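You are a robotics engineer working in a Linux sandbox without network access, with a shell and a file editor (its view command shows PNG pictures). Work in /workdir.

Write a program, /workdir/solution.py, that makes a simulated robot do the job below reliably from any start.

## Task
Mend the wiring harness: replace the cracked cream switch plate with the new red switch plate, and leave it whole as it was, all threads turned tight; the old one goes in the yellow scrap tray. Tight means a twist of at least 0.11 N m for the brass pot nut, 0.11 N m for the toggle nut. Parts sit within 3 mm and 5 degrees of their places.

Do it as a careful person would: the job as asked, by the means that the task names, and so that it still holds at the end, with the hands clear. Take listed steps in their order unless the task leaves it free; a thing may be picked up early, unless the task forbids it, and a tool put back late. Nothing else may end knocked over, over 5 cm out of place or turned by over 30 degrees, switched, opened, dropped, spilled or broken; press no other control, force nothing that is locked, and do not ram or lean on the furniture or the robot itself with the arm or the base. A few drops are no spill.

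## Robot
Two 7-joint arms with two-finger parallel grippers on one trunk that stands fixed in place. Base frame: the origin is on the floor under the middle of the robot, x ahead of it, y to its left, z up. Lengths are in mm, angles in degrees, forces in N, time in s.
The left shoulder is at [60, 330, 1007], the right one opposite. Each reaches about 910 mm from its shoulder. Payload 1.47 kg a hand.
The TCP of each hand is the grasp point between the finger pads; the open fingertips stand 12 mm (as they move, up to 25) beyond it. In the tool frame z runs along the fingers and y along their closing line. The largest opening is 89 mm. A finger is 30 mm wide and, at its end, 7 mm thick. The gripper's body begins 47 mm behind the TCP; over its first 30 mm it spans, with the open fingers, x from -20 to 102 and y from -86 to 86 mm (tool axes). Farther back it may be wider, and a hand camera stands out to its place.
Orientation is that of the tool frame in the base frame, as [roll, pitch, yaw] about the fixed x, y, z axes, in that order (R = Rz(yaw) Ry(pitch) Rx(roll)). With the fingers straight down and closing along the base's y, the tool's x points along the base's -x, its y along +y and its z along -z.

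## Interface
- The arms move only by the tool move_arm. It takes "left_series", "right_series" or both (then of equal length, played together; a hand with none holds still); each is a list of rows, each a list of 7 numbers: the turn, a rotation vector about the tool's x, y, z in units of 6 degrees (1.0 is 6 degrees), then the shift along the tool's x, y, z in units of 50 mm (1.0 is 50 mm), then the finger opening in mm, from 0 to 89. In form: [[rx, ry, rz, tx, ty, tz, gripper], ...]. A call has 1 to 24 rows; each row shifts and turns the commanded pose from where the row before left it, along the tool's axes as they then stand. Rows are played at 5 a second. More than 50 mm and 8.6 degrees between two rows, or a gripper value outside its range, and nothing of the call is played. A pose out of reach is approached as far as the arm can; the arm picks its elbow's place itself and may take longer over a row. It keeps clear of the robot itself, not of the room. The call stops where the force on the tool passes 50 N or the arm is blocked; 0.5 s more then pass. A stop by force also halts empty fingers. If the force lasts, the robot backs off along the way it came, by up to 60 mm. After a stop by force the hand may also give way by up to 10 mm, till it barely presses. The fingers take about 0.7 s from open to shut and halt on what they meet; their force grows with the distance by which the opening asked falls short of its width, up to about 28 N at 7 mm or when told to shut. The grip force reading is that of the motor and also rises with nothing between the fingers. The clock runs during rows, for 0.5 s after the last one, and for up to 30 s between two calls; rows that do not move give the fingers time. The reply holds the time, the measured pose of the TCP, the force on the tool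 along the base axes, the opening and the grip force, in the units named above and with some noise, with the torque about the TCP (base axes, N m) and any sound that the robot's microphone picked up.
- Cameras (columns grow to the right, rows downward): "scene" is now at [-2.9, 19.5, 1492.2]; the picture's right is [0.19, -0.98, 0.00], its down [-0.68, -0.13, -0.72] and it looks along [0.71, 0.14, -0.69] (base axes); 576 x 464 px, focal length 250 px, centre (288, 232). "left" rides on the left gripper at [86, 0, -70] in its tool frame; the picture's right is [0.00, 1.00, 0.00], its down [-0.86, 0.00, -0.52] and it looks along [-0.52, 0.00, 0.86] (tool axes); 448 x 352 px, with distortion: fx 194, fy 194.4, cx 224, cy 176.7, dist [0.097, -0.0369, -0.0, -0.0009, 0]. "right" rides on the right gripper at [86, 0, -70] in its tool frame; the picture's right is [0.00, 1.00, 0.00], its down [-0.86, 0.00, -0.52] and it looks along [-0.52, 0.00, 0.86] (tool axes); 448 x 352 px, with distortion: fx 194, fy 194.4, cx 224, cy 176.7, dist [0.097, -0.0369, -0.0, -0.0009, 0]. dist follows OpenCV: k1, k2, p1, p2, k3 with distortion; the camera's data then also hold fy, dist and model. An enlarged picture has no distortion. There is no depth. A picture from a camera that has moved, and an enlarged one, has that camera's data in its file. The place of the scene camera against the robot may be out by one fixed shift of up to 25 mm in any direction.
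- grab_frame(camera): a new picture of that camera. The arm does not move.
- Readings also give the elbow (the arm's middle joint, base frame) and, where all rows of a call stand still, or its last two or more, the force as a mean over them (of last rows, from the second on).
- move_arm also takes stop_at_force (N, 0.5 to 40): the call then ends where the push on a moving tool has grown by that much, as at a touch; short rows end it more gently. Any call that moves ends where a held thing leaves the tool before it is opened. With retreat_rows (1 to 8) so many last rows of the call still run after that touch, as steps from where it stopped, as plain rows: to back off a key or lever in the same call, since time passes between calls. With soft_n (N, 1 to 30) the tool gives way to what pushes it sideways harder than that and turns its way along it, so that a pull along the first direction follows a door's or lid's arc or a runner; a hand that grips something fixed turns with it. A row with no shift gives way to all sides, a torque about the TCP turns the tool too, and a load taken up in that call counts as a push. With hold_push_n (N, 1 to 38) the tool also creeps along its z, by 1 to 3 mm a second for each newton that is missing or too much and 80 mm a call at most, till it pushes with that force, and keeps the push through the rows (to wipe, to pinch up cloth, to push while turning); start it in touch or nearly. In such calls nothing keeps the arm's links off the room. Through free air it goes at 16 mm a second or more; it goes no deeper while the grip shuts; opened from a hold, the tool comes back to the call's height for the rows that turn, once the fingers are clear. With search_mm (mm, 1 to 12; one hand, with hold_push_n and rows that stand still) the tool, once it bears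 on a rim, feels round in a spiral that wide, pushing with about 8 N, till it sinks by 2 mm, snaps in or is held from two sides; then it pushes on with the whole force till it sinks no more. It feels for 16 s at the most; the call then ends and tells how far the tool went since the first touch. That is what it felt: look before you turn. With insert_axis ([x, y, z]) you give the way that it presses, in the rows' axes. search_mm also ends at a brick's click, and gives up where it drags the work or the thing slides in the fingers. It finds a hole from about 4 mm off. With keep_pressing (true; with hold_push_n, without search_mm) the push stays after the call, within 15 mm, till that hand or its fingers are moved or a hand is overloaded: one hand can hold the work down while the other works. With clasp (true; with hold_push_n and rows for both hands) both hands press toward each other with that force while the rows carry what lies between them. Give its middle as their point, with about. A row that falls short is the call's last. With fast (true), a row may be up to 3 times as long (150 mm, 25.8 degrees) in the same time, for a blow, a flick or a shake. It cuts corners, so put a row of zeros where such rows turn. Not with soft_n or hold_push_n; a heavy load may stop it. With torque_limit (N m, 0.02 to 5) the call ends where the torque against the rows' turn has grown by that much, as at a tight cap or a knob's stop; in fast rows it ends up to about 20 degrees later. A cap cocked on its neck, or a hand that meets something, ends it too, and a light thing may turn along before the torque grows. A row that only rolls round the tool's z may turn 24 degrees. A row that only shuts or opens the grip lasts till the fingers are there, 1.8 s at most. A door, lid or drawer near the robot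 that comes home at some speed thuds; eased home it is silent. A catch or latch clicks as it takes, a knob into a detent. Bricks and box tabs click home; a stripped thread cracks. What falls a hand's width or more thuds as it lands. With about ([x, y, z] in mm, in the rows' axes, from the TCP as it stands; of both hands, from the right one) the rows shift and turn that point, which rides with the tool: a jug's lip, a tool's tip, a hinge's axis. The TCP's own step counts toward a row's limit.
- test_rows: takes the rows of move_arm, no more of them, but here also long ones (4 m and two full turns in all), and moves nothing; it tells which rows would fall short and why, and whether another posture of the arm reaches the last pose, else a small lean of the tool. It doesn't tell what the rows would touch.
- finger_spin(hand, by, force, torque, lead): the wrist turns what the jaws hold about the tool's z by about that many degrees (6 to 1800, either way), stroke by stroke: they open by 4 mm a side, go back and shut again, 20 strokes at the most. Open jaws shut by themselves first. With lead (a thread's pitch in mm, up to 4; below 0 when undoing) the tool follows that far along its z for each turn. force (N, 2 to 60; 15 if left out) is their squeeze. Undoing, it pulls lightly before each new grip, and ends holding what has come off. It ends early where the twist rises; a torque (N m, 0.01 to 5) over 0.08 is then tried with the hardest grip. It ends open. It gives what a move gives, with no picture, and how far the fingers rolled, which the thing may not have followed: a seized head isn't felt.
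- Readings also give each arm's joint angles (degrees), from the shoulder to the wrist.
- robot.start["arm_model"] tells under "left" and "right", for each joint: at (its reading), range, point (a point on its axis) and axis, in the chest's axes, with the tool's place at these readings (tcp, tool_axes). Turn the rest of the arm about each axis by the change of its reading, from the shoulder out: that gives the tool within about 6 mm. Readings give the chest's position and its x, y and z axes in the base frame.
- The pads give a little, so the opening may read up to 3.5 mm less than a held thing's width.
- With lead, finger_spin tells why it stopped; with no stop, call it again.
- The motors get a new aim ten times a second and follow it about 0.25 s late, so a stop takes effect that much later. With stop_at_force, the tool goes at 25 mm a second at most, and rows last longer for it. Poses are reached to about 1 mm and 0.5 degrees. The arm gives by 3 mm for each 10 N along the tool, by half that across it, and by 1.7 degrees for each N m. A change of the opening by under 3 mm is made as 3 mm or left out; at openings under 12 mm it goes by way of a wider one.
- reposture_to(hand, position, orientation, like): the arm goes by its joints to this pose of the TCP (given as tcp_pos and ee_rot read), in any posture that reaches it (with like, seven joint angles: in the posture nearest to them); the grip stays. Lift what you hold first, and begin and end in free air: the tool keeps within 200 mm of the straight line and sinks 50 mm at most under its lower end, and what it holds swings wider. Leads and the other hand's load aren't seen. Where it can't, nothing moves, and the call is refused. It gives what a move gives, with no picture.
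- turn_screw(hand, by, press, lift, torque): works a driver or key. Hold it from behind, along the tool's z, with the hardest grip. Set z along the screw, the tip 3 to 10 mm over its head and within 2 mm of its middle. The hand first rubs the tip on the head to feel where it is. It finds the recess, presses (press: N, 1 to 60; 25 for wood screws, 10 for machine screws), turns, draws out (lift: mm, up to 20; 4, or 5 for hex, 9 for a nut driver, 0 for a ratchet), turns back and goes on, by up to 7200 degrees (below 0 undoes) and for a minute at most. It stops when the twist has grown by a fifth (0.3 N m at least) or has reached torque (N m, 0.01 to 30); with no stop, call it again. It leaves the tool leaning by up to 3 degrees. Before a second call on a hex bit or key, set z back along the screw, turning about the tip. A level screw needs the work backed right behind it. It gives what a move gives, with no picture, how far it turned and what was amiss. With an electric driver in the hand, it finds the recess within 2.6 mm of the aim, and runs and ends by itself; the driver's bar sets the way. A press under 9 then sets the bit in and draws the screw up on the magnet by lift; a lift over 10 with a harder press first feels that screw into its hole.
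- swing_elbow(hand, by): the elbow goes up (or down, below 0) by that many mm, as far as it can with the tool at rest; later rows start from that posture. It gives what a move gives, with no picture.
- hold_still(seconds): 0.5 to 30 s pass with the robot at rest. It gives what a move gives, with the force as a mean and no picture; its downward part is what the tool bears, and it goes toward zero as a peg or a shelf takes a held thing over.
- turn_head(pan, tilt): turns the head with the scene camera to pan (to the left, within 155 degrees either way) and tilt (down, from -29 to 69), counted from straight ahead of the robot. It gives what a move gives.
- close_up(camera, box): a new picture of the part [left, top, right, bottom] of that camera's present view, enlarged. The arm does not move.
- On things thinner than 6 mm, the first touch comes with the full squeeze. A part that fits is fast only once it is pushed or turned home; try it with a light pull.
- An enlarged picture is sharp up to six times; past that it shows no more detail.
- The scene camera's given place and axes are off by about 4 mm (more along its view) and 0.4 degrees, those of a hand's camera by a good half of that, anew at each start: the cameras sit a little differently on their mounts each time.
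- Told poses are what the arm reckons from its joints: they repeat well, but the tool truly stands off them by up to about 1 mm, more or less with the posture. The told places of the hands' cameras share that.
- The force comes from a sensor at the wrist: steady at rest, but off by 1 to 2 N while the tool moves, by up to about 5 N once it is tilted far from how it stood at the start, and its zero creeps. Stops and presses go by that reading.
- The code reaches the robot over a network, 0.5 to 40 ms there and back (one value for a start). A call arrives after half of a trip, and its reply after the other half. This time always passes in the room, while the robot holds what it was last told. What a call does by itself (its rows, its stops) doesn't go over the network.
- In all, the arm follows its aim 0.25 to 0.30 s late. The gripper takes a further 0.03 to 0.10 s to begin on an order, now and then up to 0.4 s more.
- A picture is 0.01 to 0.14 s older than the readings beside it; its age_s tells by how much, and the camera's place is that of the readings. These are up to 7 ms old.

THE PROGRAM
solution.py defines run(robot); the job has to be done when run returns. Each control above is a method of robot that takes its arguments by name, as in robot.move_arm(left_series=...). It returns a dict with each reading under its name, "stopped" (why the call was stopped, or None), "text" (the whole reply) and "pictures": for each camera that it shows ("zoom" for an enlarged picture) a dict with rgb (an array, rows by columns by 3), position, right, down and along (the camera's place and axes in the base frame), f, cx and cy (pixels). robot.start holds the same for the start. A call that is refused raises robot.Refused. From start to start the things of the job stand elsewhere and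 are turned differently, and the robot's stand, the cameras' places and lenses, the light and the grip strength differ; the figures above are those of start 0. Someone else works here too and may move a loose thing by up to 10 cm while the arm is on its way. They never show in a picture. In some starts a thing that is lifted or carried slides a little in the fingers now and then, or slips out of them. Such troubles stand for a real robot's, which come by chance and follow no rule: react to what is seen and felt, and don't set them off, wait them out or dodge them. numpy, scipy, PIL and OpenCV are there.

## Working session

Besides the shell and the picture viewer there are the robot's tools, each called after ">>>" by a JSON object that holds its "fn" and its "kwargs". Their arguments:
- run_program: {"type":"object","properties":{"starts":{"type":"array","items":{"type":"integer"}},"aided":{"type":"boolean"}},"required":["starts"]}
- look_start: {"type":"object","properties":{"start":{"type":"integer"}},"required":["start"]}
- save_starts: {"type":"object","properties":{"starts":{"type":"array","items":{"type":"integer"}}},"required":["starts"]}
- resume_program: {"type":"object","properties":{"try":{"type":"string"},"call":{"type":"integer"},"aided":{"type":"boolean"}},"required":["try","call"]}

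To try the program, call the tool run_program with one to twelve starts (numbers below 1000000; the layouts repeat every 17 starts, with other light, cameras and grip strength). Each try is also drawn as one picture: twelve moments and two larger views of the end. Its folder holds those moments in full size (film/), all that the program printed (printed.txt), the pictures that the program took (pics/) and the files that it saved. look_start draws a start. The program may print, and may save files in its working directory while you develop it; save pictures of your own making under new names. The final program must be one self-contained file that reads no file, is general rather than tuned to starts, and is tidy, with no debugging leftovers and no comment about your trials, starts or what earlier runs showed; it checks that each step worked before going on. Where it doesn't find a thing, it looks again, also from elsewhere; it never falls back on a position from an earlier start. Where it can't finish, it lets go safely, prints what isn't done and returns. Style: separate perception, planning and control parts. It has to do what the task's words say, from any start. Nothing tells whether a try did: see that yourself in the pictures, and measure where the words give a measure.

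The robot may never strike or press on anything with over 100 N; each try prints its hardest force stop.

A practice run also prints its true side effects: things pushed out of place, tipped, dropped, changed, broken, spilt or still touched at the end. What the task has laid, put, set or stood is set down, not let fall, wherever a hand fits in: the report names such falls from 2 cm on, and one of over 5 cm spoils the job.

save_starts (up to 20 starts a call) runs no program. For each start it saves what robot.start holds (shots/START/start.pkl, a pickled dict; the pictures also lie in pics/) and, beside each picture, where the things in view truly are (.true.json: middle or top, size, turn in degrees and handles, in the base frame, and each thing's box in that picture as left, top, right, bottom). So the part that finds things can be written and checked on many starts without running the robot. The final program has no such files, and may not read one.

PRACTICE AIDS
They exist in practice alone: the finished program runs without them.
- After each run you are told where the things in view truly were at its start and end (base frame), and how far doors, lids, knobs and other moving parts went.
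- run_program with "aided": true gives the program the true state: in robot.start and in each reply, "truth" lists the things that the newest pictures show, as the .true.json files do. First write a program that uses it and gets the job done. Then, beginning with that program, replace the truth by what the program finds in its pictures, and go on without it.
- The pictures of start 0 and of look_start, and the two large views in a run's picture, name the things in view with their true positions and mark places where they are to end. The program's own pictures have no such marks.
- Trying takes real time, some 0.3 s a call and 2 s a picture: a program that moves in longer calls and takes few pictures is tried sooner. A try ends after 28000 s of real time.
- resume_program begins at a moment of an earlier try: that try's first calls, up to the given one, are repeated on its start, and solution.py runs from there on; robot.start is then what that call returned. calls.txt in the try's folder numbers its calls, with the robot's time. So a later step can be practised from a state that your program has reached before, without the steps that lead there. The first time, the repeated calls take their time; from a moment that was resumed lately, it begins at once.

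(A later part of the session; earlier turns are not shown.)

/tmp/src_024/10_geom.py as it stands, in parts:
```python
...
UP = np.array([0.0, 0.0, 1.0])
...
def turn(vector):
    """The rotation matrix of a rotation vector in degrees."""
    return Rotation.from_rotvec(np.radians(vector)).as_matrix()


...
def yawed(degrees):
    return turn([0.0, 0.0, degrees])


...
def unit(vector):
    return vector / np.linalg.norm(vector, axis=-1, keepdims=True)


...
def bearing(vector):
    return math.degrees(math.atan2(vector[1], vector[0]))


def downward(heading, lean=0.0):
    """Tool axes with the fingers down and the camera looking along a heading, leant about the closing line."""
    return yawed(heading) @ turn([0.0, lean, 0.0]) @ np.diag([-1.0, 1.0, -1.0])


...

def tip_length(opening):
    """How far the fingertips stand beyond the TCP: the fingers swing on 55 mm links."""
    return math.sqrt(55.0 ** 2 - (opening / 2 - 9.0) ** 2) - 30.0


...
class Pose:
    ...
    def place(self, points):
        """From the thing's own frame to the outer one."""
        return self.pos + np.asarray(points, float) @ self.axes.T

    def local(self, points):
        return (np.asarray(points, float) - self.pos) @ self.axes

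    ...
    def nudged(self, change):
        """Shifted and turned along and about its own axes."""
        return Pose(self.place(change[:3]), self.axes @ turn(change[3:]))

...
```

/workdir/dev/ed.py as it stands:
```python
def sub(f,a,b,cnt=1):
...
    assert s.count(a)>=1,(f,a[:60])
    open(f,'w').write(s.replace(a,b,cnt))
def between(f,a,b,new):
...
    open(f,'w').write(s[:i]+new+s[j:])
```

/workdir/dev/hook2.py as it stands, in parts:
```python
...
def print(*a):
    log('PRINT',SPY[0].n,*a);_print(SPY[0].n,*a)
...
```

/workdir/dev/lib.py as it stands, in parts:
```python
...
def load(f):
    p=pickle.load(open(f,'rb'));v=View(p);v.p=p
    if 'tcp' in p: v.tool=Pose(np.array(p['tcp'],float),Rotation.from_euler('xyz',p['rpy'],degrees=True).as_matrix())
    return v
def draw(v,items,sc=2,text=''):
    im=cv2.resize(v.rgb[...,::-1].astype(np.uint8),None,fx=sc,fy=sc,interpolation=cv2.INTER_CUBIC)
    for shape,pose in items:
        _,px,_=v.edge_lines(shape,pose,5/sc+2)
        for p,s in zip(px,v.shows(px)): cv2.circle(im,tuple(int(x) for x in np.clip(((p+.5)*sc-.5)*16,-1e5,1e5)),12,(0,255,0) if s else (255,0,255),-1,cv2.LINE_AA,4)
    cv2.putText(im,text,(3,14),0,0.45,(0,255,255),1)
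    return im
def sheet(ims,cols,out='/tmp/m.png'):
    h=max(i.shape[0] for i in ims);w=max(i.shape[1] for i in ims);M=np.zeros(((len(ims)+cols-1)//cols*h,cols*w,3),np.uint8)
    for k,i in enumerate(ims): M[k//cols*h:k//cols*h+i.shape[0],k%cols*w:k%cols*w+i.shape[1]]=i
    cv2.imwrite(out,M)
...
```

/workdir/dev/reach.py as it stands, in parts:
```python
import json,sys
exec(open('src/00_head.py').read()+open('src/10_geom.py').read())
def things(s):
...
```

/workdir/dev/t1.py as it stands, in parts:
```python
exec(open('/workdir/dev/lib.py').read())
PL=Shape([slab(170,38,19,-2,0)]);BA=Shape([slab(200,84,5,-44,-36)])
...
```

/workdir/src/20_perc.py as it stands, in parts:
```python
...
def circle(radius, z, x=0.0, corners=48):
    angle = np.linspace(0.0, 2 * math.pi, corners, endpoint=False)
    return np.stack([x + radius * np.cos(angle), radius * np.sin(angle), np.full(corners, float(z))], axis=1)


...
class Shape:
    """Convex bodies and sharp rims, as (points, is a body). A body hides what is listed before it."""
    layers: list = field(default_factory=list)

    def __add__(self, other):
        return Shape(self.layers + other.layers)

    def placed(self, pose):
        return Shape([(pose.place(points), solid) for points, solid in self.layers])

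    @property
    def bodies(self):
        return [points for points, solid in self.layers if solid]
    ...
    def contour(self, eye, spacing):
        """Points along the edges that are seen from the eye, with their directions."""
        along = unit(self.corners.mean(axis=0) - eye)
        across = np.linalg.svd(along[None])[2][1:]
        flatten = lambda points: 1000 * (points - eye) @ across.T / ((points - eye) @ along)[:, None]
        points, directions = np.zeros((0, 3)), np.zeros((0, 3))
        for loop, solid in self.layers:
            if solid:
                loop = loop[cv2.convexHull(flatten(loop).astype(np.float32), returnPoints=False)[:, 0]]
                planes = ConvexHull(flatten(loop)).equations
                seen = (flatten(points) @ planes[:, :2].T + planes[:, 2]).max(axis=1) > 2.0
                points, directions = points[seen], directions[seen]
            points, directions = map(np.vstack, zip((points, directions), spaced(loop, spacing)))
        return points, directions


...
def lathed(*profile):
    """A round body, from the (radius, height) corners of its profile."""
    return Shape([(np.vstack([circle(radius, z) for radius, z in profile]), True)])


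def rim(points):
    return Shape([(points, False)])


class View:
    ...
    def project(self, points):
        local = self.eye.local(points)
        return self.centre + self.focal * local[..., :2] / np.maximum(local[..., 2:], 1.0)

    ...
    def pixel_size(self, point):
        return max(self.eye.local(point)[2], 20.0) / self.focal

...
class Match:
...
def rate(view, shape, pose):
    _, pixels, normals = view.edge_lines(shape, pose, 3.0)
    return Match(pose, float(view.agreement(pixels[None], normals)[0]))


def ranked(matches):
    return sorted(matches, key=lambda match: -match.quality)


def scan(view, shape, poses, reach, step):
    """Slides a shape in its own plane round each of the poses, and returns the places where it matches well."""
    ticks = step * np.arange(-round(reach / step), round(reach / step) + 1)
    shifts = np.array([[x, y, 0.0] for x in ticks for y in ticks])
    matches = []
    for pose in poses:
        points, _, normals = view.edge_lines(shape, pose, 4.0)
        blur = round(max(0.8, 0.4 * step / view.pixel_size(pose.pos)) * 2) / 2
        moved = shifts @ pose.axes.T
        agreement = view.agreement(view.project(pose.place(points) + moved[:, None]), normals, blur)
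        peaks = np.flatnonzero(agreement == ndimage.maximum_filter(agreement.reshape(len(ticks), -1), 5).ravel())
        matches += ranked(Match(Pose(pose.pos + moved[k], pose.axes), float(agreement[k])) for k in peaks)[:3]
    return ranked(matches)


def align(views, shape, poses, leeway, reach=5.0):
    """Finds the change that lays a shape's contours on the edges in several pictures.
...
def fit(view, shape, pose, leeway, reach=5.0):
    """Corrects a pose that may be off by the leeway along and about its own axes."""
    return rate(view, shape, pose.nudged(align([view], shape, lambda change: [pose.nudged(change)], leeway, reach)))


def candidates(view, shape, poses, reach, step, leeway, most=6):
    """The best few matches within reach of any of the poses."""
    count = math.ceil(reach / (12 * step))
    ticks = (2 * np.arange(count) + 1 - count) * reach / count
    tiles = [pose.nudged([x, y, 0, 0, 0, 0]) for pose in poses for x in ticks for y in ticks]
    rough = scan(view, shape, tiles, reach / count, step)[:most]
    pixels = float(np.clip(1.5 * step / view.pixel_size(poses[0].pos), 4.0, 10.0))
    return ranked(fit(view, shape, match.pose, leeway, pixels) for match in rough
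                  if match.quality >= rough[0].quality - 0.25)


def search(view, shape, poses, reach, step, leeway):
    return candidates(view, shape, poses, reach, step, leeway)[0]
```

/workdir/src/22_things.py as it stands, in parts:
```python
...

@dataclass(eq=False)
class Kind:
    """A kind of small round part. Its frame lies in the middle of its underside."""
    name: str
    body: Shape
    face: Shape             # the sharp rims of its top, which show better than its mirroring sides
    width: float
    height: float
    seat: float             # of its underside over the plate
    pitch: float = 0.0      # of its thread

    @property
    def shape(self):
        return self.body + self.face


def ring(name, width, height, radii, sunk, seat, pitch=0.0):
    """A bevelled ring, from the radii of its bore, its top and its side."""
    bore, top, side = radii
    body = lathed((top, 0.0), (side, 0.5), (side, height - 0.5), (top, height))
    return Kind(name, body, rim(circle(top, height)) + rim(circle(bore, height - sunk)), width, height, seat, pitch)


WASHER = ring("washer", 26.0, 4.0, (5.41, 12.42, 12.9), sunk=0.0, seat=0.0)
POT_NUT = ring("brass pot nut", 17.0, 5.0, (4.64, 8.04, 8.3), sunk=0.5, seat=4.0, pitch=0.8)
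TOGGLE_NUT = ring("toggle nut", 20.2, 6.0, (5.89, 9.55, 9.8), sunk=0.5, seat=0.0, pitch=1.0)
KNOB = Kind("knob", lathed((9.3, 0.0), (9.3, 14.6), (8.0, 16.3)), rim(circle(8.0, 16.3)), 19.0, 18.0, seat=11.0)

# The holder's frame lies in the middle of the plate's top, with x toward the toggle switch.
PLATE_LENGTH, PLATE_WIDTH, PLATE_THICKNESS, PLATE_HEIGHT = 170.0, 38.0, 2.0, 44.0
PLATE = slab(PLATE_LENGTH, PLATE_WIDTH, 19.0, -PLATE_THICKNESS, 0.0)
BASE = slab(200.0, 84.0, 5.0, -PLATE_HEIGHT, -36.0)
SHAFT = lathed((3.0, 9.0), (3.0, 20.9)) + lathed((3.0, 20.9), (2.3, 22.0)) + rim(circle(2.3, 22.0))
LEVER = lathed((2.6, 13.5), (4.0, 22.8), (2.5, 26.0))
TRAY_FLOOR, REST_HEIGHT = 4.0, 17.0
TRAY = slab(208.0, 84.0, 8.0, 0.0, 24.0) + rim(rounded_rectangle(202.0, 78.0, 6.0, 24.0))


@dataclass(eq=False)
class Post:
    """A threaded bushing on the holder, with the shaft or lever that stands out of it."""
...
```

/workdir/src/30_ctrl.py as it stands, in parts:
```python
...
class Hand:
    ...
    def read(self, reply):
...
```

```bash
cd /workdir && sed -n 290,560p src/42_job.py
```

```text
        steps = self.steps()
        while steps and self.attempt(*steps[0]):
            steps.pop(0)
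        self.attempt("withdraw", self.withdraw, ())
        print("Not done: " + "; ".join(name for name, _, _ in steps) if steps else "Done.")

    def attempt(self, name, step, arguments):
        self.faults = 0
        while self.faults < self.TRIES:
            try:
                if self.faults:
                    self.regroup()
                step(*arguments)
                return True
            except Fault as fault:
                print(f"{name}: {fault}")
                self.faults += 1
                if isinstance(fault, Slipped) and self.load:
                    lost = self.hand.pose.carrying(self.grip)
                    self.load.pose, self.load = Pose(at(lost.pos, self.layout.bench), yawed(lost.yaw)), None
        return False

    def regroup(self):
        """After a fault: frees the fingers unless they carry something, and goes up."""
        hand = self.hand
        if hand:
            if not self.load:
                hand.set_fingers(hand.opening + 8.0)
            self.clear_height(hand)

    def withdraw(self):
        if self.hand:
            self.regroup()
            if self.load:
                try:
                    self.set_aside()
                except Fault:
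                    self.hand.descend(self.layout.bench)
                    self.let_go()
            self.stand_by(self.hand)

    # --- small parts ---

    def carry(self, load, grip):
        load.fitted, load.blocked = False, []
        self.load, self.grip, self.first_grip = load, grip, grip

    def take_hold(self, part, underside):
        """Notes that the fingers have a part, which they have centred between them, and lifts it clear."""
        tool = self.hand.pose
        centred = tool.place(tool.local(underside) * [1, 0, 1])
        self.carry(part, Pose(centred, yawed(heading_of(tool.axes))).seen_from(tool))
        self.hand.lift(min(self.hand.aim[2] + 30.0, self.layout.hover), force=8.0)

    def pick(self, part, underside, way):
        """Takes a part that lies flat, with the fingertips just over what it lies on."""
        hand = self.hand
        self.go(at(way.pos, hand.aim[2]), way.axes, part.width + 10.0, exact=True)
        level = underside[2] + tip_length(hand.opening)
        if hand.descend(level - 3.5):
            if hand.pos[2] > level + 2.8:
                part.blocked.append(way)
                raise Fault(f"the fingers do not get down round the {part.name}")
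            underside = at(underside, hand.tip[2])
            hand.rise(hand.aim[2] + 0.9)
        hand.grip(part.width)
        self.take_hold(part, underside)

    def pick_loose(self, part):
        self.find_part(part)
        self.pick(part, part.pose.pos, self.layout.way_round(self.hand.side, part, part.pose.pos))

    def grip_knob(self, knob):
        hand, seat = self.hand, self.layout.seat(knob)
        hand.travel(at(seat, hand.aim[2]), exact=True)
        if hand.rise(seat[2] + 2.0 + tip_length(knob.width), step=4.0, stop_at_force=4.0):
            raise Fault("the fingers do not get down round the knob")
        hand.grip(knob.width)

    def pull_knob(self, knob):
        self.grip_knob(knob)
        self.hand.rise(self.hand.aim[2] + 6.0, step=3.0)
        self.take_hold(knob, self.layout.seat(knob) + 6.0 * UP)

    def take_off(self, part):
        layout = self.layout
        if part.fitted:
            self.use(layout.side_for(layout.seat(part)))
            self.sight_post(part.post, part.width + 10.0)
            if part.kind is KNOB:
                self.pull_knob(part)
            elif part.kind is WASHER:
                self.pick(part, layout.seat(part), Pose(layout.seat(part), self.hand.aim_axes))
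            else:
                NutDriver(self.hand, part.kind, layout.seat(part), -1).undo()
                self.take_hold(part, layout.thread_start(part))
        elif self.load is not part:
            self.pick_loose(part)
        self.set_aside()
        if not self.sight_part(part):
            raise Fault(f"the {part.name} does not lie where it was put")

    def set_aside(self):
        """Sets the load down on a free spot of the bench."""
        layout, hand, load = self.layout, self.hand, self.load
        spot = layout.free_spot(hand.side, load)
        axes = layout.way_round(hand.side, load, spot, offsets=[0.0]).axes
        level = spot[2] + max(self.grip.pos[2], tip_length(load.width))
        slide = max(7.0, load.shape.corners[:, 2].max() - 2.0)
        self.go(at(spot, level + 25.0), axes)
        if not hand.descend(level - 4.0, slow=10.0) or hand.pos[2] > level + slide:
            layout.rule_out(spot, 15.0)
            raise Fault("the bench is not bare there")
        hand.rise(hand.aim[2] + 0.4)
        self.let_go()
        load.pose = Pose(at(load.pose.pos, layout.bench))
        hand.rise(hand.aim[2] + 30.0, step=10.0)

    def lower_to(self, pose):
        """Brings the load straight down to a pose over its post."""
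        hand, tool = self.hand, self.tool_for(pose)
        hand.travel(at(tool.pos, hand.aim[2]), tool.axes, exact=True)
        if hand.descend(tool.pos[2], slow=0.0):
            raise Fault(f"the {self.load.name} does not pass over its post")

    def lower_onto_post(self, target, slack):
        """Lowers the load the last stretch to its target, feeling for the way where it stops on a rim.

        Returns how far above the target it stays.
        """
        hand, tool = self.hand, self.tool_for(target)
        hand.home_in(at(tool.pos, hand.pos[2]), tool.axes)
        hand.descend(tool.pos[2] - 2.5, slow=30.0)
        if hand.pos[2] - tool.pos[2] > slack:
            hand.feel_into_place(2.0 + self.faults % 2)
        return hand.pos[2] - tool.pos[2]

    def put_onto_post(self, part):
        layout, post = self.layout, part.post
        if self.load is not part:
            self.pick_loose(part)
        if layout.margin(self.hand.side, layout.seat(part)) < 3.0 or self.faults == 3:
            self.set_aside()
            self.pick_loose(part)
        self.sight_post(post)
        if part.kind.pitch:
            target, entry, slack = layout.thread_start(part), 0.0, 3.0
        else:
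            target, entry, slack = layout.seat(part), (post.top if part.kind is KNOB else post.thread_top), 4.5
            entry -= part.kind.seat
        target = Pose(target, yawed(heading_of(self.hand.aim_axes)))
        self.lower_to(target.raised(entry + 3.0))
        if self.lower_onto_post(target, slack) > slack:
            raise Fault(f"the {part.name} does not go onto its post")
        self.let_go()
        part.fitted = True

    def put_back(self, part):
        layout = self.layout
        if not part.fitted:
            self.put_onto_post(part)
        else:
            self.use(layout.side_for(layout.seat(part)))
            self.sight_post(part.post, part.width + 10.0)
        if part.kind is KNOB:
            self.press_knob(part)
        elif part.kind.pitch:
            driver = NutDriver(self.hand, part.kind, layout.seat(part), 1)
            driver.start()
            print(f"{part.name}: tight with {driver.run_down():.2f} N m")
        self.clear_height(self.hand)

    def press_knob(self, knob):
        """Presses a knob home with the shut fingertips."""
        hand, top = self.hand, self.layout.seat(knob) + KNOB.height * UP
        self.clear_height(hand)
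        self.go(at(top, self.layout.hover + 3.0), self.layout.along_holder(hand.side), exact=True)
        hand.set_fingers(0.0)
        level = top[2] + tip_length(0.0)
        if not hand.descend(level - 4.0, slow=14.0):
            knob.fitted = False
            raise Fault("the knob is not on its shaft")
        hand.sounds = ""
        for force in (20.0, 25.0, 30.0):
            hand.rise(level - force, step=0.1 + force / 24, stop_at_force=force)
            hand.set_pose(at(top, level + 4.0), hand.aim_axes)
            if "snap" in hand.sounds:
                return
        hand.rise(level + 8.0)
        hand.set_fingers(knob.width + 10.0)
        self.grip_knob(knob)
        if not hand.resists_pull():
            raise Fault("the knob does not snap home")
        hand.set_fingers(knob.width + 10.0)

    # --- plates ---

    def pick_plate(self, plate, targets):
        """Takes a plate by its long edges, in a way that also reaches one of the target poses."""
        layout = self.layout
        if plate.fitted:
            self.find_holder()
            plate.pose = layout.holder
        else:
            self.find_plate(plate)
        side, grip = choose_plate_grip(plate.pose, targets, layout.hover, self.hand.side)
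        self.use(side)
        hand, tool = self.hand, plate.pose.carrying(grip.inverse())
        self.go(tool.pos + 25.0 * UP, tool.axes, PLATE_WIDTH + 10.0)
        view = self.look(surroundings(PLATE, plate.pose, 6.0))
        shape, level = PLATE + (layout.posts_shape() if plate.fitted else HOLES), layout.lying_level(plate.pose)
        match = search(view, shape, [plate.pose, level], 6.0, 1.0, [2, 2, 1, 0.2, 0.3, 1])
        if match.quality < 0.55:
            raise Fault(f"the {plate.name} is no longer where it was")
        plate.pose = steadied(view, shape, match, level, is_round=False).pose
        tool = plate.pose.carrying(grip.inverse())
        hand.travel(at(tool.pos, hand.aim[2]), tool.axes, exact=True)
        if hand.descend(tool.pos[2], slow=9.0):
            if hand.pos[2] > tool.pos[2] + 6.0:
                raise Fault(f"the fingers do not get down round the {plate.name}")
            hand.rise(hand.aim[2] + 0.9)
        hand.grip(PLATE_WIDTH)
        grip = plate.pose.seen_from(hand.pose)
        hand.lift(hand.aim[2] + 12.0, force=8.0)
        self.carry(plate, grip)
        hand.lift(layout.hover + 10.0, force=8.0)

    def scrap_old_plate(self):
        layout, plate = self.layout, self.layout.old_plate
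        places = lambda: [layout.tray.raised(TRAY_FLOOR + PLATE_THICKNESS).turned(end) for end in (0, 180)]
        if self.load is not plate:
            self.pick_plate(plate, places())
        hand = self.hand
        best_tool = lambda: max(map(self.tool_for, places()), key=lambda tool: ease_of(hand.side, tool, layout.hover))
        self.find_tray(best_tool().axes)
        tool = best_tool()
        self.go(tool.pos + 40.0 * UP, tool.axes)
        if not hand.descend(tool.pos[2] - 3.0, slow=14.0) or hand.pos[2] > tool.pos[2] + 13.0:
            raise Fault("the old plate does not get down into the tray")
        hand.rise(hand.aim[2] + 0.4)
        self.let_go(8.0)
        plate.pose = Pose(at(plate.pose.pos, layout.bench + TRAY_FLOOR + PLATE_THICKNESS), plate.pose.axes)
        self.clear_height(hand)
        self.find_plate(plate)
        ends = layout.tray.local(plate.pose.place(PLATE.corners))
        if np.any(np.abs(ends).max(axis=0) > [104.0, 42.0, 16.0]):
            raise Fault("the old plate does not lie in the tray")

    def fit_new_plate(self):
        layout, plate = self.layout, self.layout.new_plate
        if self.load is not plate:
            self.pick_plate(plate, [layout.holder])
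        hand, entry = self.hand, MIDDLE_POT.thread_top + PLATE_THICKNESS
        self.sight_holder_past_plate()
        self.lower_to(layout.holder.raised(entry + 3.0))
        self.sight_stems()
        if self.lower_onto_post(layout.holder, slack=6.0) > entry - 1.5:
            raise Fault("the new plate does not go onto its posts")
        self.let_go(8.0)
        self.clear_height(hand)
        self.find_plate(plate)
        corners = layout.holder.local(plate.pose.place(PLATE.corners))
        if np.any(np.abs(corners).max(axis=0) > np.abs(PLATE.corners).max(axis=0) + 2.5):
            raise Fault("the new plate does not lie flat on the holder")
        plate.fitted = True


def run(robot):
    Job(robot).run()
```

```bash
cd /workdir && cat dev/build.sh dev/hook.py dev/hook2.py dev/lib.py dev/ed.py dev/f.sh dev/pm.py dev/vm.py; ls runs | tail -20; ls dev
```

```text
#!/bin/bash
# usage: dev/build.sh [extra...]   dev build with logging;  dev/build.sh final  = clean build
cd /workdir
if [ "$1" = final ]; then cat src/*.py > solution.py; else cat src/*.py dev/hook.py dev/hook2.py "$@" > solution.py; fi
python3 -m py_compile solution.py

import builtins,time,pickle,os
np.set_printoptions(precision=2,suppress=True,linewidth=200)
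_log=open('log.txt','w')
def log(*a): builtins.print(*a,file=_log,flush=True)
def short(r,names=('knob','nut','washer','switch plate','holder','tray','rest','peg')):
    return ' '.join('%s%s/%d/%d'%(t['name'].split()[-2][:3]+t['name'].split()[-1][:3],[int(v) for v in t['centre']],t.get('yaw',0),t.get('tilt',0)) for t in r.get('truth',[]) if any(n in t['name'] for n in names) and 'centre' in t).replace(', ',',')
class Spy:
    def __init__(s,robot):
        s._r=robot;s.start=robot.start;s.Refused=robot.Refused;s.n=0;s.seen=set();s.last=robot.start;s.truth=robot.start.get('truth');s.side='right';s.k=0
    def __getattr__(s,name):
        f=getattr(s._r,name)
        def call(**kw):
            r=f(**kw);s.n+=1
            if 'truth' in r:s.truth=r['truth']
            if 'clock' in r:
                s.last=r
                h=kw.get('hand') or ('left' if 'left_series' in kw else 'right')
                o={k:v for k,v in kw.items() if 'series' not in k and k not in('hand','position','orientation','like','insert_axis')}
                n=len(kw.get(h+'_series',[]))
                log('%d %s%s %s t%.0f'%(s.n,h[0],n or ' '+name,o or '',r['clock']),r[h+'_tcp_pos'],r[h+'_ee_rot'],'j7',r[h+'_joint angles'][6],'F',r[h+'_force'],'Tz',r[h+'_wrist_torque'][2],'op',r[h+'_opening'],r[h+'_finger_force'])
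                for ln in r['text'].split('\n'):
                    if not ln.startswith(('clock','left_','right_','chest','head pan','left joints','right joints')): log('     >>',ln[:150].replace('the force on the tool changed by as much as was asked','touch').split('; the commanded')[0])
            for c,p in r.get('pictures',{}).items():
                s.k+=1
                h=kw.get('camera','scene')
                L=s.last
                pickle.dump(dict(p,camera=h,truth=r.get('truth'),call=s.n,**({'tcp':L[h+'_tcp_pos'],'rpy':L[h+'_ee_rot'],'op':L[h+'_opening']} if h!='scene' else {})),open('p%04d.pkl'%s.n,'wb'))
                log('%d pic %s'%(s.n,h))
            now=set(short(r).split())
            if now-s.seen: log('     TRUTH',' '.join(sorted(now-s.seen)))
            s.seen=now|{x for x in s.seen if x[:6] not in {y[:6] for y in now}} if now else s.seen
            return r
        return call
def thing(robot,name): return [t for t in robot.truth if t['name']==name]
def snap(a,P,width):
    d=a.axes.T@(np.array(P)-a.pos)-[86,0,-70];z=d@[-.515,0,.857]
    u,v=224+194*d[1]/z,176.7+194*(d@[-.857,0,-.515])/z
    w=min(448,max(75,width*194/z));h=w*352/448
    u=min(max(u,w/2),448-w/2);v=min(max(v,h/2),352-h/2)
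    return a.robot.close_up(camera=a.side,box=[u-w/2,v-h/2,u+w/2,v+h/2])
def guarded(f):
    def run(robot):
        import traceback
        try: return f(Spy(robot))
        except Exception as e:
            log(traceback.format_exc()); builtins.print('EXC',repr(e)[:200],traceback.extract_tb(e.__traceback__)[1].lineno)
    return run

# ---- dev instrumentation ----
def _wrap_vision():
    g=globals();depth=[0]
    def inst(name):
        f=g[name]
        def w(view,*a,**k):
            depth[0]+=1
            try: m=f(view,*a,**k)
            finally: depth[0]-=1
            if depth[0]==0:
                p=m.pose;tv=turn_vector(p.axes@yawed(-p.yaw)) if name!='held_pose' else turn_vector(downward(0)@p.axes)
                log('  SEE',sys._getframe(1).f_code.co_name,name,p.pos,'yaw %.1f'%p.yaw,tv,'q%.2f'%m.quality)
                sh=a[0]+a[1] if name=='find_oblong' else a[0]
                P=view.tool.carrying(p) if name=='held_pose' else p
                if not hasattr(view,'im'): view.im=np.ascontiguousarray(view.rgb[...,::-1].astype(np.uint8))
                _,px,_=view.edge_lines(sh,P,5)
                for q,s in zip(px,view.shows(px)):
                    if np.abs(q).max()<2000: cv2.circle(view.im,(int(q[0]*16),int(q[1]*16)),8,(0,255,0) if s else (255,0,255),-1,cv2.LINE_AA,4)
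                view.txt=getattr(view,'txt',0)+1
                cv2.putText(view.im,'%d %s q%.2f'%(SPY[0].n,sys._getframe(1).f_code.co_name,m.quality),(3,14*view.txt),0,0.45,(0,255,255),1)
                cv2.imwrite('v%04d.jpg'%SPY[0].n,view.im)
                pickle.dump(dict(eye=(view.eye.pos,view.eye.axes),tool=(view.tool.pos,view.tool.axes) if hasattr(view,'tool') else None,free=np.packbits(view.free)),open('e%04d.pkl'%SPY[0].n,'wb'))
            return m
        g[name]=w
    for n in ('search','find_oblong','held_pose'): inst(n)
import sys
SPY=[None]
_wrap_vision()
_print=print
def print(*a):
    log('PRINT',SPY[0].n,*a);_print(SPY[0].n,*a)
_attempt=Job.attempt
def attempt(self,name,step,args):
    log('STEP',SPY[0].n,name);return _attempt(self,name,step,args)
Job.attempt=attempt
_run=run
@guarded
def run(robot):
    SPY[0]=robot
    _run(robot);_print('clock',robot.last['clock'])
import pickle,glob,sys,json,time
for _f in sorted(glob.glob('/workdir/src/[012]*.py')): exec(open(_f).read())
np.set_printoptions(precision=2,suppress=True,linewidth=200)
def load(f):
    p=pickle.load(open(f,'rb'));v=View(p);v.p=p
    if 'tcp' in p: v.tool=Pose(np.array(p['tcp'],float),Rotation.from_euler('xyz',p['rpy'],degrees=True).as_matrix())
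    return v
def draw(v,items,sc=2,text=''):
    im=cv2.resize(v.rgb[...,::-1].astype(np.uint8),None,fx=sc,fy=sc,interpolation=cv2.INTER_CUBIC)
    for shape,pose in items:
        _,px,_=v.edge_lines(shape,pose,5/sc+2)
        for p,s in zip(px,v.shows(px)): cv2.circle(im,tuple(int(x) for x in np.clip(((p+.5)*sc-.5)*16,-1e5,1e5)),12,(0,255,0) if s else (255,0,255),-1,cv2.LINE_AA,4)
    cv2.putText(im,text,(3,14),0,0.45,(0,255,255),1)
    return im
def sheet(ims,cols,out='/tmp/m.png'):
    h=max(i.shape[0] for i in ims);w=max(i.shape[1] for i in ims);M=np.zeros(((len(ims)+cols-1)//cols*h,cols*w,3),np.uint8)
    for k,i in enumerate(ims): M[k//cols*h:k//cols*h+i.shape[0],k%cols*w:k%cols*w+i.shape[1]]=i
    cv2.imwrite(out,M)
HS={0:(590,-10),3:(590,-10),1:(440,-10),2:(540,-110),5:(540,-110),8:(540,-110),4:(490,-60),6:(640,-60),7:(490,-110),16:(490,-110),9:(640,-10),10:(540,-60),11:(590,-60),12:(540,-10),13:(440,-110),14:(590,-160),15:(490,40)}
def calib(vs,sh,H):
    ms=[fit(v,sh,best_of(scan(v,sh,[H],8,1)).pose,[3,3,3,.3,.3,1]).pose for v in vs]
    H0=Pose(np.mean([m.pos for m in ms],axis=0),ms[0].axes)
    H0=Pose(H0.pos,yawed(H0.yaw))
    s0=np.mean([v.tool.local(m.pos)-v.tool.local(H0.pos) for v,m in zip(vs,ms)],axis=0)*[1,1,0]
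    def split(c): return H0.nudged([*c[:3],0,0,c[3]]),Pose(s0).nudged([c[4],c[5],0,*c[6:]])
    def poses(c):
        h,s=split(c);return [v.tool.carrying(s).carrying(h.seen_from(v.tool)) for v in vs]
    c=align(vs,sh,poses,[3,3,3,1,3,3,.3,.3,.2],4)
    return split(c)
def corrected(v,shift):
    v.eye=v.tool.carrying(v.eye.seen_from(v.tool).seen_from(shift));return v
import re,os
def loadc(d,n):
    v=load('%s/p%04d.pkl'%(d,n));e=pickle.load(open('%s/e%04d.pkl'%(d,n),'rb'))
    v.eye=Pose(*e['eye'])
    if e['tool']: v.tool=Pose(*e['tool'])
    v.free=np.unpackbits(e['free'])[:v.free.size].reshape(v.free.shape)
    v.n=n;v.d=d
    return v
def sees(d,who):
    out=[];n=None
    for ln in open(d+'/log.txt'):
        m=re.match(r'(\d+) pic',ln)
        if m: n=int(m[1])
        m=re.match(r'  SEE (\w+) (\w+) \[([^\]]*)\] yaw (\S+) \[([^\]]*)\] q(\S+)',ln)
        if m and m[1]==who: out.append((n,np.array(m[3].split(),float),float(m[4]),float(m[6])))
    return out
def truth_near(v,p,r=12):
    c=[t for t in v.p['truth'] or [] if 'centre' in t and np.linalg.norm(np.array(t['centre'][:2])-p[:2])<r and any(k in t['name'] for k in('knob','nut','washer'))]
    return c
def fitc(v,c,r,z):
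    x=np.array([c[0],c[1],r])
    for w in (5,4,2.5,2,2):
        a=np.linspace(0,2*np.pi,120,endpoint=False)
        f=lambda x:v.project(np.c_[x[0]+x[2]*np.cos(a),x[1]+x[2]*np.sin(a),np.full(120,z)])
        px=f(x);t=unit(np.roll(px,-1,0)-np.roll(px,1,0));nm=t[:,::-1]*[1,-1]
        o=v.nearest_edges(px,nm,w);ok=np.isfinite(o)
        J=np.stack([((f(x+0.01*e)-px)*nm).sum(1)/.01 for e in np.eye(3)],1)
        s=np.zeros(3)
        for _ in range(5):
            W=1/(1+((o[ok]-J[ok]@s)/(0.4*w))**2)
            s=np.linalg.lstsq(J[ok]*W[:,None],o[ok]*W,rcond=None)[0]
        x=x+s
    return x
def sub(f,a,b,cnt=1):
    f='/workdir/src/'+f.replace('src/','');s=open(f).read()
    assert s.count(a)>=1,(f,a[:60])
    open(f,'w').write(s.replace(a,b,cnt))
def between(f,a,b,new):
    f='/workdir/src/'+f.replace('src/','');s=open(f).read();i=s.index(a);j=s.index(b,i) if b else len(s)
    open(f,'w').write(s[:i]+new+s[j:])
#!/bin/bash
# f.sh run start from to
cut -c1-200 /workdir/runs/$1_start$2/log.txt | awk -v a=$3 -v b=$4 '/^[0-9]+ /{n=$1} n>=a&&n<=b' | sed 's/ {.stop_at_force.: / sf/; s/ j7 [-0-9.]*//; s/ Tz [-0-9.]*//'
import sys,cv2,numpy as np,pickle
out=sys.argv[1];cols=int(sys.argv[2]);sc=float(sys.argv[3]);fs=sys.argv[4:]
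ims=[]
for f in fs:
    im=pickle.load(open(f,'rb'))['rgb'][...,::-1].copy(); im=cv2.resize(im,None,fx=sc,fy=sc,interpolation=cv2.INTER_CUBIC if sc>1 else cv2.INTER_AREA)
    cv2.putText(im,f.split('/')[-1][:-4],(3,14),0,0.45,(0,255,0),1);ims.append(im)
h=max(i.shape[0] for i in ims);w=max(i.shape[1] for i in ims)
rows=(len(ims)+cols-1)//cols
M=np.zeros((rows*h,cols*w,3),np.uint8)
for k,i in enumerate(ims): M[k//cols*h:k//cols*h+i.shape[0],k%cols*w:k%cols*w+i.shape[1]]=i
cv2.imwrite(out,M)
import sys,cv2,numpy as np
out=sys.argv[1];cols=int(sys.argv[2]);sc=float(sys.argv[3]);fs=sys.argv[4:]
ims=[cv2.resize(cv2.imread(f),None,fx=sc,fy=sc,interpolation=cv2.INTER_CUBIC if sc>1 else cv2.INTER_AREA) for f in fs]
h=max(i.shape[0] for i in ims);w=max(i.shape[1] for i in ims)
M=np.zeros(((len(ims)+cols-1)//cols*h,cols*w,3),np.uint8)
for k,i in enumerate(ims): M[k//cols*h:k//cols*h+i.shape[0],k%cols*w:k%cols*w+i.shape[1]]=i
cv2.imwrite(out,M)
023_start12
023_start4
023_start6
023_start9
024_start12
024_start17
024_start18
024_start19
024_start20
024_start4
024_start6
024_start9
025_start17
025_start18
025_start19
025_start21
025_start22
025_start23
025_start24
025_start9
base.py
build.sh
e1.py
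e10.py
e11.py
e12.py
e13.py
e14.py
e15.py
e2.py
e3.py
e4.py
e5.py
e6.py
e7.py
e8.py
e9.py
ed.py
f.sh
hook.py
hook2.py
lib.py
mock.py
mont.py
old_30_ctrl.py
pm.py
reach.py
t1.py
tw.py
vm.py
```

```bash
cd /workdir && for s in 17 18 19 21 22 23 24 9; do echo "== $s"; grep -n -B3 -A2 "left the tool" runs/025_start$s/log.txt | cut -c1-230 | head -24; grep PRINT runs/025_start$s/log.txt | grep -v tight | head -5; done
```

```text
== 17
41-24 r2 {'stop_at_force': 8.0} t40 [590.0, -64.8, 1006.8] [-179.8, 0.1, 90.4] j7 -67.2 F [0.0, -0.1, -0.4] Tz -0.01 op 18.9 27.6
42-     TRUTH domkno[590,-64,989]/-90/0
43-25 r8  t42 [597.7, -323.0, 1007.2] [-179.9, 0.1, 90.1] j7 -92.5 F [0.0, -0.2, 0.1] Tz -0.01 op 0.0 23.2
44:     >> stopped in row 8 (right hand): the held thing left the tool
45-     TRUTH domkno[657,-336,909]/-100/90
46-PRINT 25 take off a knob: it slipped out of the fingers
PRINT 25 take off a knob: it slipped out of the fingers
PRINT 133 take off a knob: the knob is not to be found
PRINT 239 take off a knob: the knob is not to be found
PRINT 356 take off a knob: the knob is not to be found
PRINT 464 take off a knob: the knob is not to be found
== 18
621-392 r reposture_to  t605 [438.3, -11.4, 1007.2] [-179.2, 0.3, 89.8] j7 -48.6 F [-0.5, -0.2, -0.6] Tz 0.0 op 25.2 27.9
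622-     TRUTH drewas[438,-12,984]/-107/1
623-393 r9 {'stop_at_force': 3.0} t606 [437.4, -10.4, 991.5] [-179.2, 0.4, 89.8] j7 -48.4 F [-0.3, -0.2, -0.7] Tz 0.0 op 0.0 20.2
624:     >> stopped in row 6 (right hand): the held thing left the tool
625-     TRUTH drewas[361,-4,902]/-94/0
626-PRINT 393 put back a washer: it slipped out of the fingers
PRINT 393 put back a washer: it slipped out of the fingers
PRINT 751 Done.
== 19
PRINT 415 put back a brass pot nut: the fingers closed to 0.0 mm where 17 mm were expected
PRINT 756 Done.
== 21
568-367 r2  t577 [463.9, -334.9, 1007.5] [-179.9, 0.0, 90.1] j7 -91.0 F [-0.2, 0.0, 0.0] Tz 0.0 op 25.9 27.7
569-     TRUTH drewas[464,-335,986]/-87/6
570-368 r7  t578 [486.8, -148.1, 1007.4] [-179.8, 0.2, 90.1] j7 -67.4 F [-0.1, 0.2, 0.2] Tz 0.0 op 0.0 22.5
571:     >> stopped in row 6 (right hand): the held thing left the tool
572-     TRUTH drewas[502,-231,910]/-141/180
573-PRINT 368 put back a washer: it slipped out of the fingers
--
696-443 r3  t680 [602.3, -375.8, 985.6] [179.9, -0.1, 90.2] j7 -94.7 F [-0.1, 0.1, -0.1] Tz 0.0 op 15.6 27.9
697-     TRUTH potnut[602,-376,962]/-67/0
698-444 r2  t681 [602.2, -375.8, 1006.8] [179.9, -0.1, 90.2] j7 -94.8 F [-0.2, 0.0, 0.2] Tz 0.0 op 0.0 23.1
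699:     >> stopped in row 2 (right hand): the held thing left the tool
700-     TRUTH potnut[604,-376,902]/-67/0
701-PRINT 444 put back a brass pot nut: it slipped out of the fingers
PRINT 368 put back a washer: it slipped out of the fingers
PRINT 379 put back a washer: the fingers do not get down round the washer
PRINT 444 put back a brass pot nut: it slipped out of the fingers
PRINT 773 Done.
== 22
PRINT 513 put back a brass pot nut: the brass pot nut does not pass over its post
PRINT 747 Done.
== 23
78-46 r10  t70 [694.6, -375.3, 1006.9] [-179.9, 0.1, 89.8] j7 -100.1 F [0.1, 0.0, -0.2] Tz 0.0 op 18.8 27.5
79-     TRUTH domkno[695,-375,989]/-90/0
80-47 r12 {'stop_at_force': 5.0} t72 [694.7, -375.6, 969.3] [-179.8, 0.0, 89.8] j7 -100.5 F [0.1, -0.1, 0.1] Tz 0.0 op 0.0 21.8
81:     >> stopped in row 9 (right hand): the held thing left the tool
82-     TRUTH domkno[749,-352,909]/-61/89
83-PRINT 47 take off a knob: it slipped out of the fingers
PRINT 47 take off a knob: it slipped out of the fingers
PRINT 160 take off a knob: the knob is not to be found
PRINT 283 take off a knob: the knob is not to be found
PRINT 399 take off a knob: the knob is not to be found
PRINT 509 take off a knob: the knob is not to be found
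== 24
PRINT 729 Done.
== 9
PRINT 377 put back a washer: the fingers closed to 0.0 mm where 26 mm were expected
PRINT 793 Done.
```

```bash
cd /workdir && for d in runs/02[2-4]_*; do echo "== $d $(grep -c 'left the tool' $d/log.txt) $(grep 'left the tool' -B1 $d/log.txt | grep -E '^[0-9]+ ' | cut -c1-90 | tr '\n' '|')"; grep PRINT $d/log.txt | grep -v tight | head -4 | cut -c1-120; done; ls runs/025_start17 | grep -v -E '^(p|e|v)[0-9]{4}'
```

```text
== runs/022_start13 0 
== runs/022_start3 0 
== runs/022_start6 0 
== runs/022_start9 0 
== runs/023_start12 1 461 r8  t697 [597.1, -212.8, 1006.9] [180.0, 0.1, 89.8] j7 -75.8 F [-0.3, -0.4, -0.2] Tz 0|
PRINT 359 put back a washer: the fingers do not get down round the washer
PRINT 393 put back a washer: the fingers do not get down round the washer
PRINT 434 put back a brass pot nut: the fingers do not get down round the brass pot nut
PRINT 444 put back a brass pot nut: the fingers do not get down round the brass pot nut
== runs/023_start4 0 
PRINT 55 take off a knob: the knob does not lie where it was put
== runs/023_start6 0 
PRINT 34 take off a knob: the knob does not lie where it was put
PRINT 62 take off a knob: the knob does not lie where it was put
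PRINT 90 take off a knob: the knob does not lie where it was put
PRINT 111 take off a knob: the knob does not lie where it was put
== runs/023_start9 0 
PRINT 247 take off a toggle nut: there is no room for the toggle nut
PRINT 249 take off a toggle nut: there is no room for the toggle nut
PRINT 249 take off a toggle nut: there is no room for the toggle nut
PRINT 249 take off a toggle nut: there is no room for the toggle nut
== runs/024_start12 0 
PRINT 722 Done.
== runs/024_start17 0 
PRINT 349 fit the new plate: the new plate does not go onto its post
PRINT 359 fit the new plate: the new plate does not go onto its post
PRINT 623 put back a toggle nut: the fingers closed to 0.0 mm where 20 mm were expected
PRINT 783 Done.
== runs/024_start18 0 
PRINT 48 take off a knob: the bench is not bare there
PRINT 53 take off a knob: the bench is not bare there
PRINT 58 take off a knob: the bench is not bare there
PRINT 63 take off a knob: the bench is not bare there
== runs/024_start19 0 
PRINT 340 fit the new plate: the new plate does not go onto its post
PRINT 350 fit the new plate: the new plate does not go onto its post
PRINT 360 fit the new plate: the new plate does not go onto its post
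PRINT 370 fit the new plate: the new plate does not go onto its post
== runs/024_start20 0 
PRINT 727 Done.
== runs/024_start4 0 
PRINT 717 Done.
== runs/024_start6 0 
PRINT 738 Done.
== runs/024_start9 0 
PRINT 360 fit the new plate: the holder is not seen beside the new plate
PRINT 366 fit the new plate: the holder is not seen beside the new plate
PRINT 372 fit the new plate: the holder is not seen beside the new plate
PRINT 540 put back a brass pot nut: the right arm does not reach [ 641.   -4. 1007.]
calls.txt
film
film.png
log.txt
pics
printed.txt
solution.py
```

```bash
cd /workdir && rm -rf /tmp/src_025 && cp -r src /tmp/src_025 && python3 - <<'E'
import pickle
p=pickle.load(open('runs/025_start17/p0033.pkl','rb'))
for t in p['truth']:
    if 'knob' in t['name']: print(t)
print(p['rgb'].shape,p['f'],p['position'])
E
cat > /tmp/a.py <<'E'
exec(open('/workdir/dev/lib.py').read())
ims=[]
for d,c in (('025_start17',(657,-336,909)),('025_start23',(748,-351,909))):
    L=[]
    for f in sorted(glob.glob('/workdir/runs/%s/p0*.pkl'%d)):
        n=int(f[-8:-4])
        if n<26 or n>200 or (d[-2:]=='23' and n<48): continue
        v=load(f)
        if v.p['camera']=='scene': continue
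        px=v.project(np.array(c,float));s=v.pixel_size(np.array(c,float))
        if (px>20).all() and (px<v.size-20).all() and v.eye.local(np.array(c,float))[2]>50: L.append((s,n,v,px))
    L.sort(key=lambda x:x[0])
    for s,n,v,px in L[:5]:
        w=int(20/s);im=cv2.getRectSubPix(v.rgb[...,::-1].astype(np.uint8),(2*w,2*w),tuple(map(float,px)))
        im=cv2.resize(im,(260,260),interpolation=cv2.INTER_CUBIC);cv2.putText(im,'%d %.2f'%(n,s),(3,14),0,.45,(0,255,255));ims.append(im)
sheet(ims,5)
E
python3 /tmp/a.py
```

```text
{'name': 'dome knob', 'centre': [590.0, -10.0, 964.0], 'size': [19.0, 19.0, 18.0], 'yaw': -90.0, 'tilt': 0, 'foot_top_z': [955.0, 973.0]}
{'name': 'dome knob', 'centre': [657.0, -336.0, 909.0], 'size': [19.0, 19.0, 18.0], 'yaw': -100.0, 'tilt': 90, 'foot_top_z': [898.0, 921.0]}
(352, 448, 3) 302.6 [ 597.6 -293.1 1101.8]
```

View /tmp/m.png

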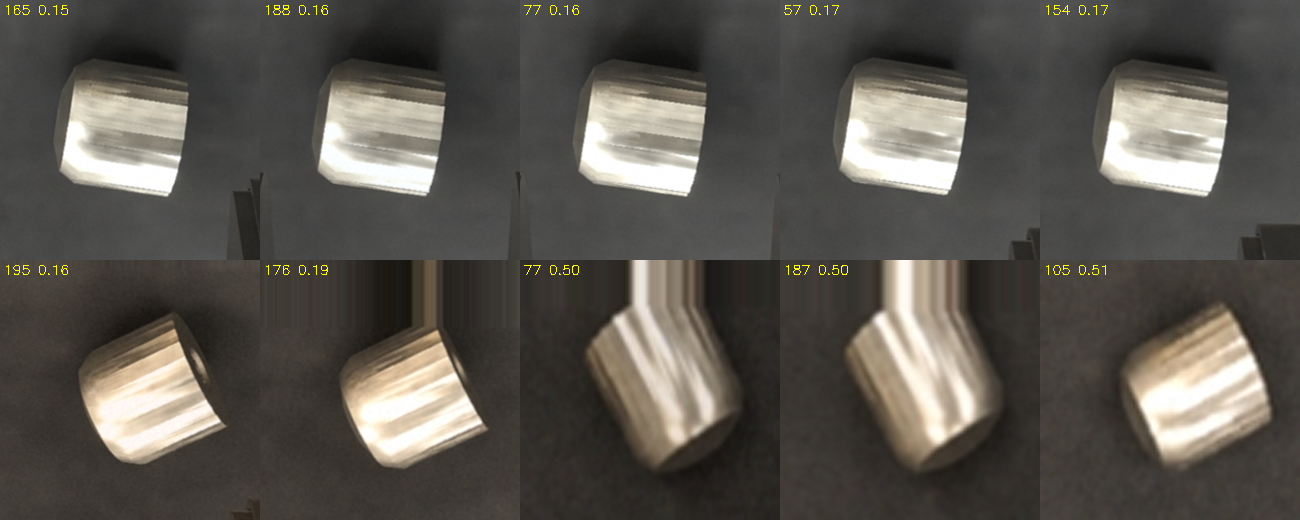

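```bash
cd /workdir && cat > /tmp/p.py <<'E'
exec(open('dev/ed.py').read())
# geometry
between('10_geom.py','def downward(','def tip_length','''def tipped(heading, tilt):
    """Axes whose z leans toward a heading."""
    return yawed(heading) @ turn([0.0, tilt, 0.0])


def downward(heading, lean=0.0):
    """Tool axes with the fingers down and the camera looking along a heading, leant about the closing line."""
    return tipped(heading, lean) @ np.diag([-1.0, 1.0, -1.0])


def heading_of(axes):
    return bearing(axes[:, 1]) - 90.0


def lean_of(axes):
    return math.degrees(math.asin(axes[2, 0]))


''')
# perception core
sub('20_perc.py','''"""Convex bodies and sharp rims, as (points, is a body). A body hides what is listed before it."""''',
'''"""Convex bodies and sharp rims, as (points, is a body).

    A body hides what is listed before it. A rim shows from the side on which it runs anticlockwise.
    """''')
sub('20_perc.py','''                points, directions = points[seen], directions[seen]
''','''                points, directions = points[seen], directions[seen]
            elif np.cross(loop[1] - loop[0], loop[2] - loop[1]) @ (eye - loop[0]) < 0:
                continue
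''')
sub('20_perc.py','''    """Slides a shape in its own plane round each of the poses, and returns the places where it matches well."""''',
'''    """Slides a shape sideways round each of the poses, and returns the places where it matches well."""''')
sub('20_perc.py','''        moved = shifts @ pose.axes.T
        agreement = view.agreement(view.project(pose.place(points) + moved[:, None]), normals, blur)''',
'''        agreement = view.agreement(view.project(pose.place(points) + shifts[:, None]), normals, blur)''')
sub('20_perc.py','pose.pos + moved[k]','pose.pos + shifts[k]')
sub('20_perc.py','tiles = [pose.nudged([x, y, 0, 0, 0, 0]) for pose in poses','tiles = [Pose(pose.pos + [x, y, 0.0], pose.axes) for pose in poses')
sub('20_perc.py','''    return candidates(view, shape, poses, reach, step, leeway)[0]
''','''    return candidates(view, shape, poses, reach, step, leeway)[0]


def rate_in_all(views, shape, pose):
    return Match(pose, float(np.mean([rate(view, shape, pose).quality for view in views])))


def fit_to_all(views, shape, pose, leeway):
    change = align(views, shape, lambda change: [pose.nudged(change)] * len(views), leeway, 8.0)
    return rate_in_all(views, shape, pose.nudged(change))


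def locate(views, shape, poses, reach, step, leeway):
    """Finds a thing in pictures from several sides, which together also tell its height and tilt."""
    matches = []
    for view in views:
        for pose in (match.pose for match in candidates(view, shape, poses, reach, step, leeway)):
            ray = unit(pose.pos - view.eye.pos)
            along = [Pose(pose.pos + depth * ray, pose.axes) for depth in np.arange(-20.0, 21.0, 2.0)]
            pose = ranked(rate_in_all(views, shape, pose) for pose in along)[0].pose
            matches.append(fit_to_all(views, shape, pose, leeway))
    return ranked(matches)[0]
''')
between('22_things.py','@dataclass(eq=False)\nclass Kind','# The holder\'s frame lies','''@dataclass(eq=False)
class Kind:
    """A kind of small round part. Its frame lies in the middle of its underside."""
    name: str
    body: Shape
    face: Shape             # the sharp rims of its ends, which show better than its mirroring sides
    width: float
    height: float
    seat: float             # of its underside over the plate
    pitch: float = 0.0      # of its thread
    tilts: tuple = (0, 30, 60, 90)      # a choice of those in which it may come to lie

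    @property
    def shape(self):
        return self.body + self.face

    def middle_height(self, tilt):
        """How high its middle is over what it rests on."""
        return (self.height * abs(math.cos(math.radians(tilt))) + self.width * math.sin(math.radians(tilt))) / 2

    def resting_on(self, foot, tilts):
        """Its poses over a point, with each of the tilts toward all sides."""
        poses = []
        for tilt in tilts:
            count = max(1, round(24 * math.sin(math.radians(tilt))))
            for axes in (tipped(360.0 * k / count, tilt) for k in range(count)):
                poses.append(Pose(foot + self.middle_height(tilt) * UP - self.height / 2 * axes[:, 2], axes))
        return poses

    def end_for_end(self, pose):
        return pose.nudged([0.0, 0.0, self.height, 0.0, 180.0, 0.0])


def ring(name, width, height, radii, sunk, seat, pitch=0.0):
    """A bevelled ring, from the radii of its bore, its top and its side."""
    bore, top, side = radii
    body = lathed((top, 0.0), (side, 0.5), (side, height - 0.5), (top, height))
    face = rim(circle(top, height)) + rim(circle(bore, height - sunk))
    return Kind(name, body, face + face.placed(Pose(height * UP, tipped(0.0, 180.0))), width, height, seat, pitch)


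WASHER = ring("washer", 26.0, 4.0, (5.41, 12.42, 12.9), sunk=0.0, seat=0.0)
POT_NUT = ring("brass pot nut", 17.0, 5.0, (4.64, 8.04, 8.3), sunk=0.5, seat=4.0, pitch=0.8)
TOGGLE_NUT = ring("toggle nut", 20.2, 6.0, (5.89, 9.55, 9.8), sunk=0.5, seat=0.0, pitch=1.0)
KNOB = Kind("knob", lathed((9.3, 0.0), (9.3, 14.6), (8.0, 16.3)),
            rim(circle(8.0, 16.3)) + rim(circle(9.3, 0.0)[::-1]) + rim(circle(3.2, 0.0)[::-1]),
            19.0, 18.0, seat=11.0, tilts=(0, 45, 90, 135, 180))

''')
E
python3 /tmp/p.py && cat > /tmp/a.py <<'E'
exec(open('/workdir/dev/lib.py').read())
ims=[]
for d,c,ns in (('025_start17',(657,-336,900),(165,77,154)),('025_start23',(748,-351,900),(195,176))):
    for n in ns:
        v=load('/workdir/runs/%s/p%04d.pkl'%(d,n));t=time.time()
        ms=candidates(v,KNOB.shape,KNOB.resting_on(np.array(c,float),KNOB.tilts),12,1.0,[2,2,2,8,8,0],most=8)
        m=ms[0];f=fit(v,KNOB.shape,KNOB.end_for_end(m.pose),[2,2,2,8,8,0],8)
        print(n,'%.1fs'%(time.time()-t),[(round(k.quality,2),int(k.pose.tilt),int(bearing(k.pose.axes[:,2]))) for k in ms],'flip %.2f'%f.quality)
        ims.append(draw(v,[(KNOB.shape,m.pose)],1,'%d'%n))
for d,c,ns in (('025_start17',(597,-323,904),(33,36)),('025_start23',(695,-375,904),(57,))):
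    for n in ns:
        v=load('/workdir/runs/%s/p%04d.pkl'%(d,n));t=time.time()
        poses=[p for z in (0,14,44) for p in KNOB.resting_on(np.array(c,float)+z*UP,(0,90,180))]
        ms=candidates(v,KNOB.shape,poses,90,1.5,[2,2,5,0,0,0],most=24)
        print(n,'%.1fs'%(time.time()-t),[(round(k.quality,2),int(k.pose.tilt),k.pose.pos.astype(int)) for k in ms[:6]])
        ims.append(draw(v,[(KNOB.shape,ms[0].pose)],1,'%d'%n))
sheet(ims,4)
E
python3 /tmp/a.py
```

```text
165 1.4s [(0.69, 91, 170), (0.69, 91, 170), (0.59, 88, -8), (0.58, 49, -105), (0.55, 87, 175), (0.49, 90, 89), (0.43, 4, 103), (0.42, 47, 126)] flip 0.29
77 1.2s [(0.72, 91, 170), (0.72, 91, 170), (0.65, 50, -101), (0.5, 89, 176), (0.48, 89, -3), (0.47, 89, 87), (0.44, 131, -90), (0.38, 47, 124)] flip 0.28
154 1.3s [(0.69, 93, 171), (0.57, 86, -7), (0.56, 42, -107), (0.47, 5, 122), (0.46, 91, 90), (0.46, 44, 85), (0.45, 44, 128), (0.41, 84, 173)] flip 0.30
195 1.2s [(0.7, 89, -150), (0.65, 88, 29), (0.57, 4, 24), (0.56, 51, -59), (0.47, 38, 101), (0.46, 48, 173), (0.44, 42, 108), (0.41, 174, 126)] flip 0.46
176 1.0s [(0.74, 94, 27), (0.7, 89, -150), (0.59, 175, 163), (0.59, 42, -58), (0.58, 94, 116), (0.57, 2, 42), (0.56, 92, 109), (0.47, 45, 105)] flip 0.55
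33 11.3s [(0.78, 89, array([ 516, -267,  957])), (0.69, 89, array([ 662, -335,  913])), (0.69, 89, array([ 516, -283,  957])), (0.69, 89, array([ 658, -326,  913])), (0.67, 0, array([ 655, -334,  903])), (0.65, 89, array([ 655, -326,  913]))]
36 44.4s [(0.67, 89, array([ 623, -367,  912])), (0.65, 89, array([ 625, -355,  926])), (0.62, 89, array([ 621, -375,  914])), (0.62, 89, array([ 621, -375,  914])), (0.58, 89, array([ 616, -322,  957])), (0.57, 89, array([ 639, -369,  911]))]
57 12.0s [(0.83, 0, array([ 646, -374,  903])), (0.78, 89, array([ 757, -347,  913])), (0.78, 89, array([ 757, -347,  913])), (0.76, 89, array([ 754, -357,  913])), (0.74, 89, array([ 754, -357,  913])), (0.69, 0, array([ 651, -372,  916]))]
```

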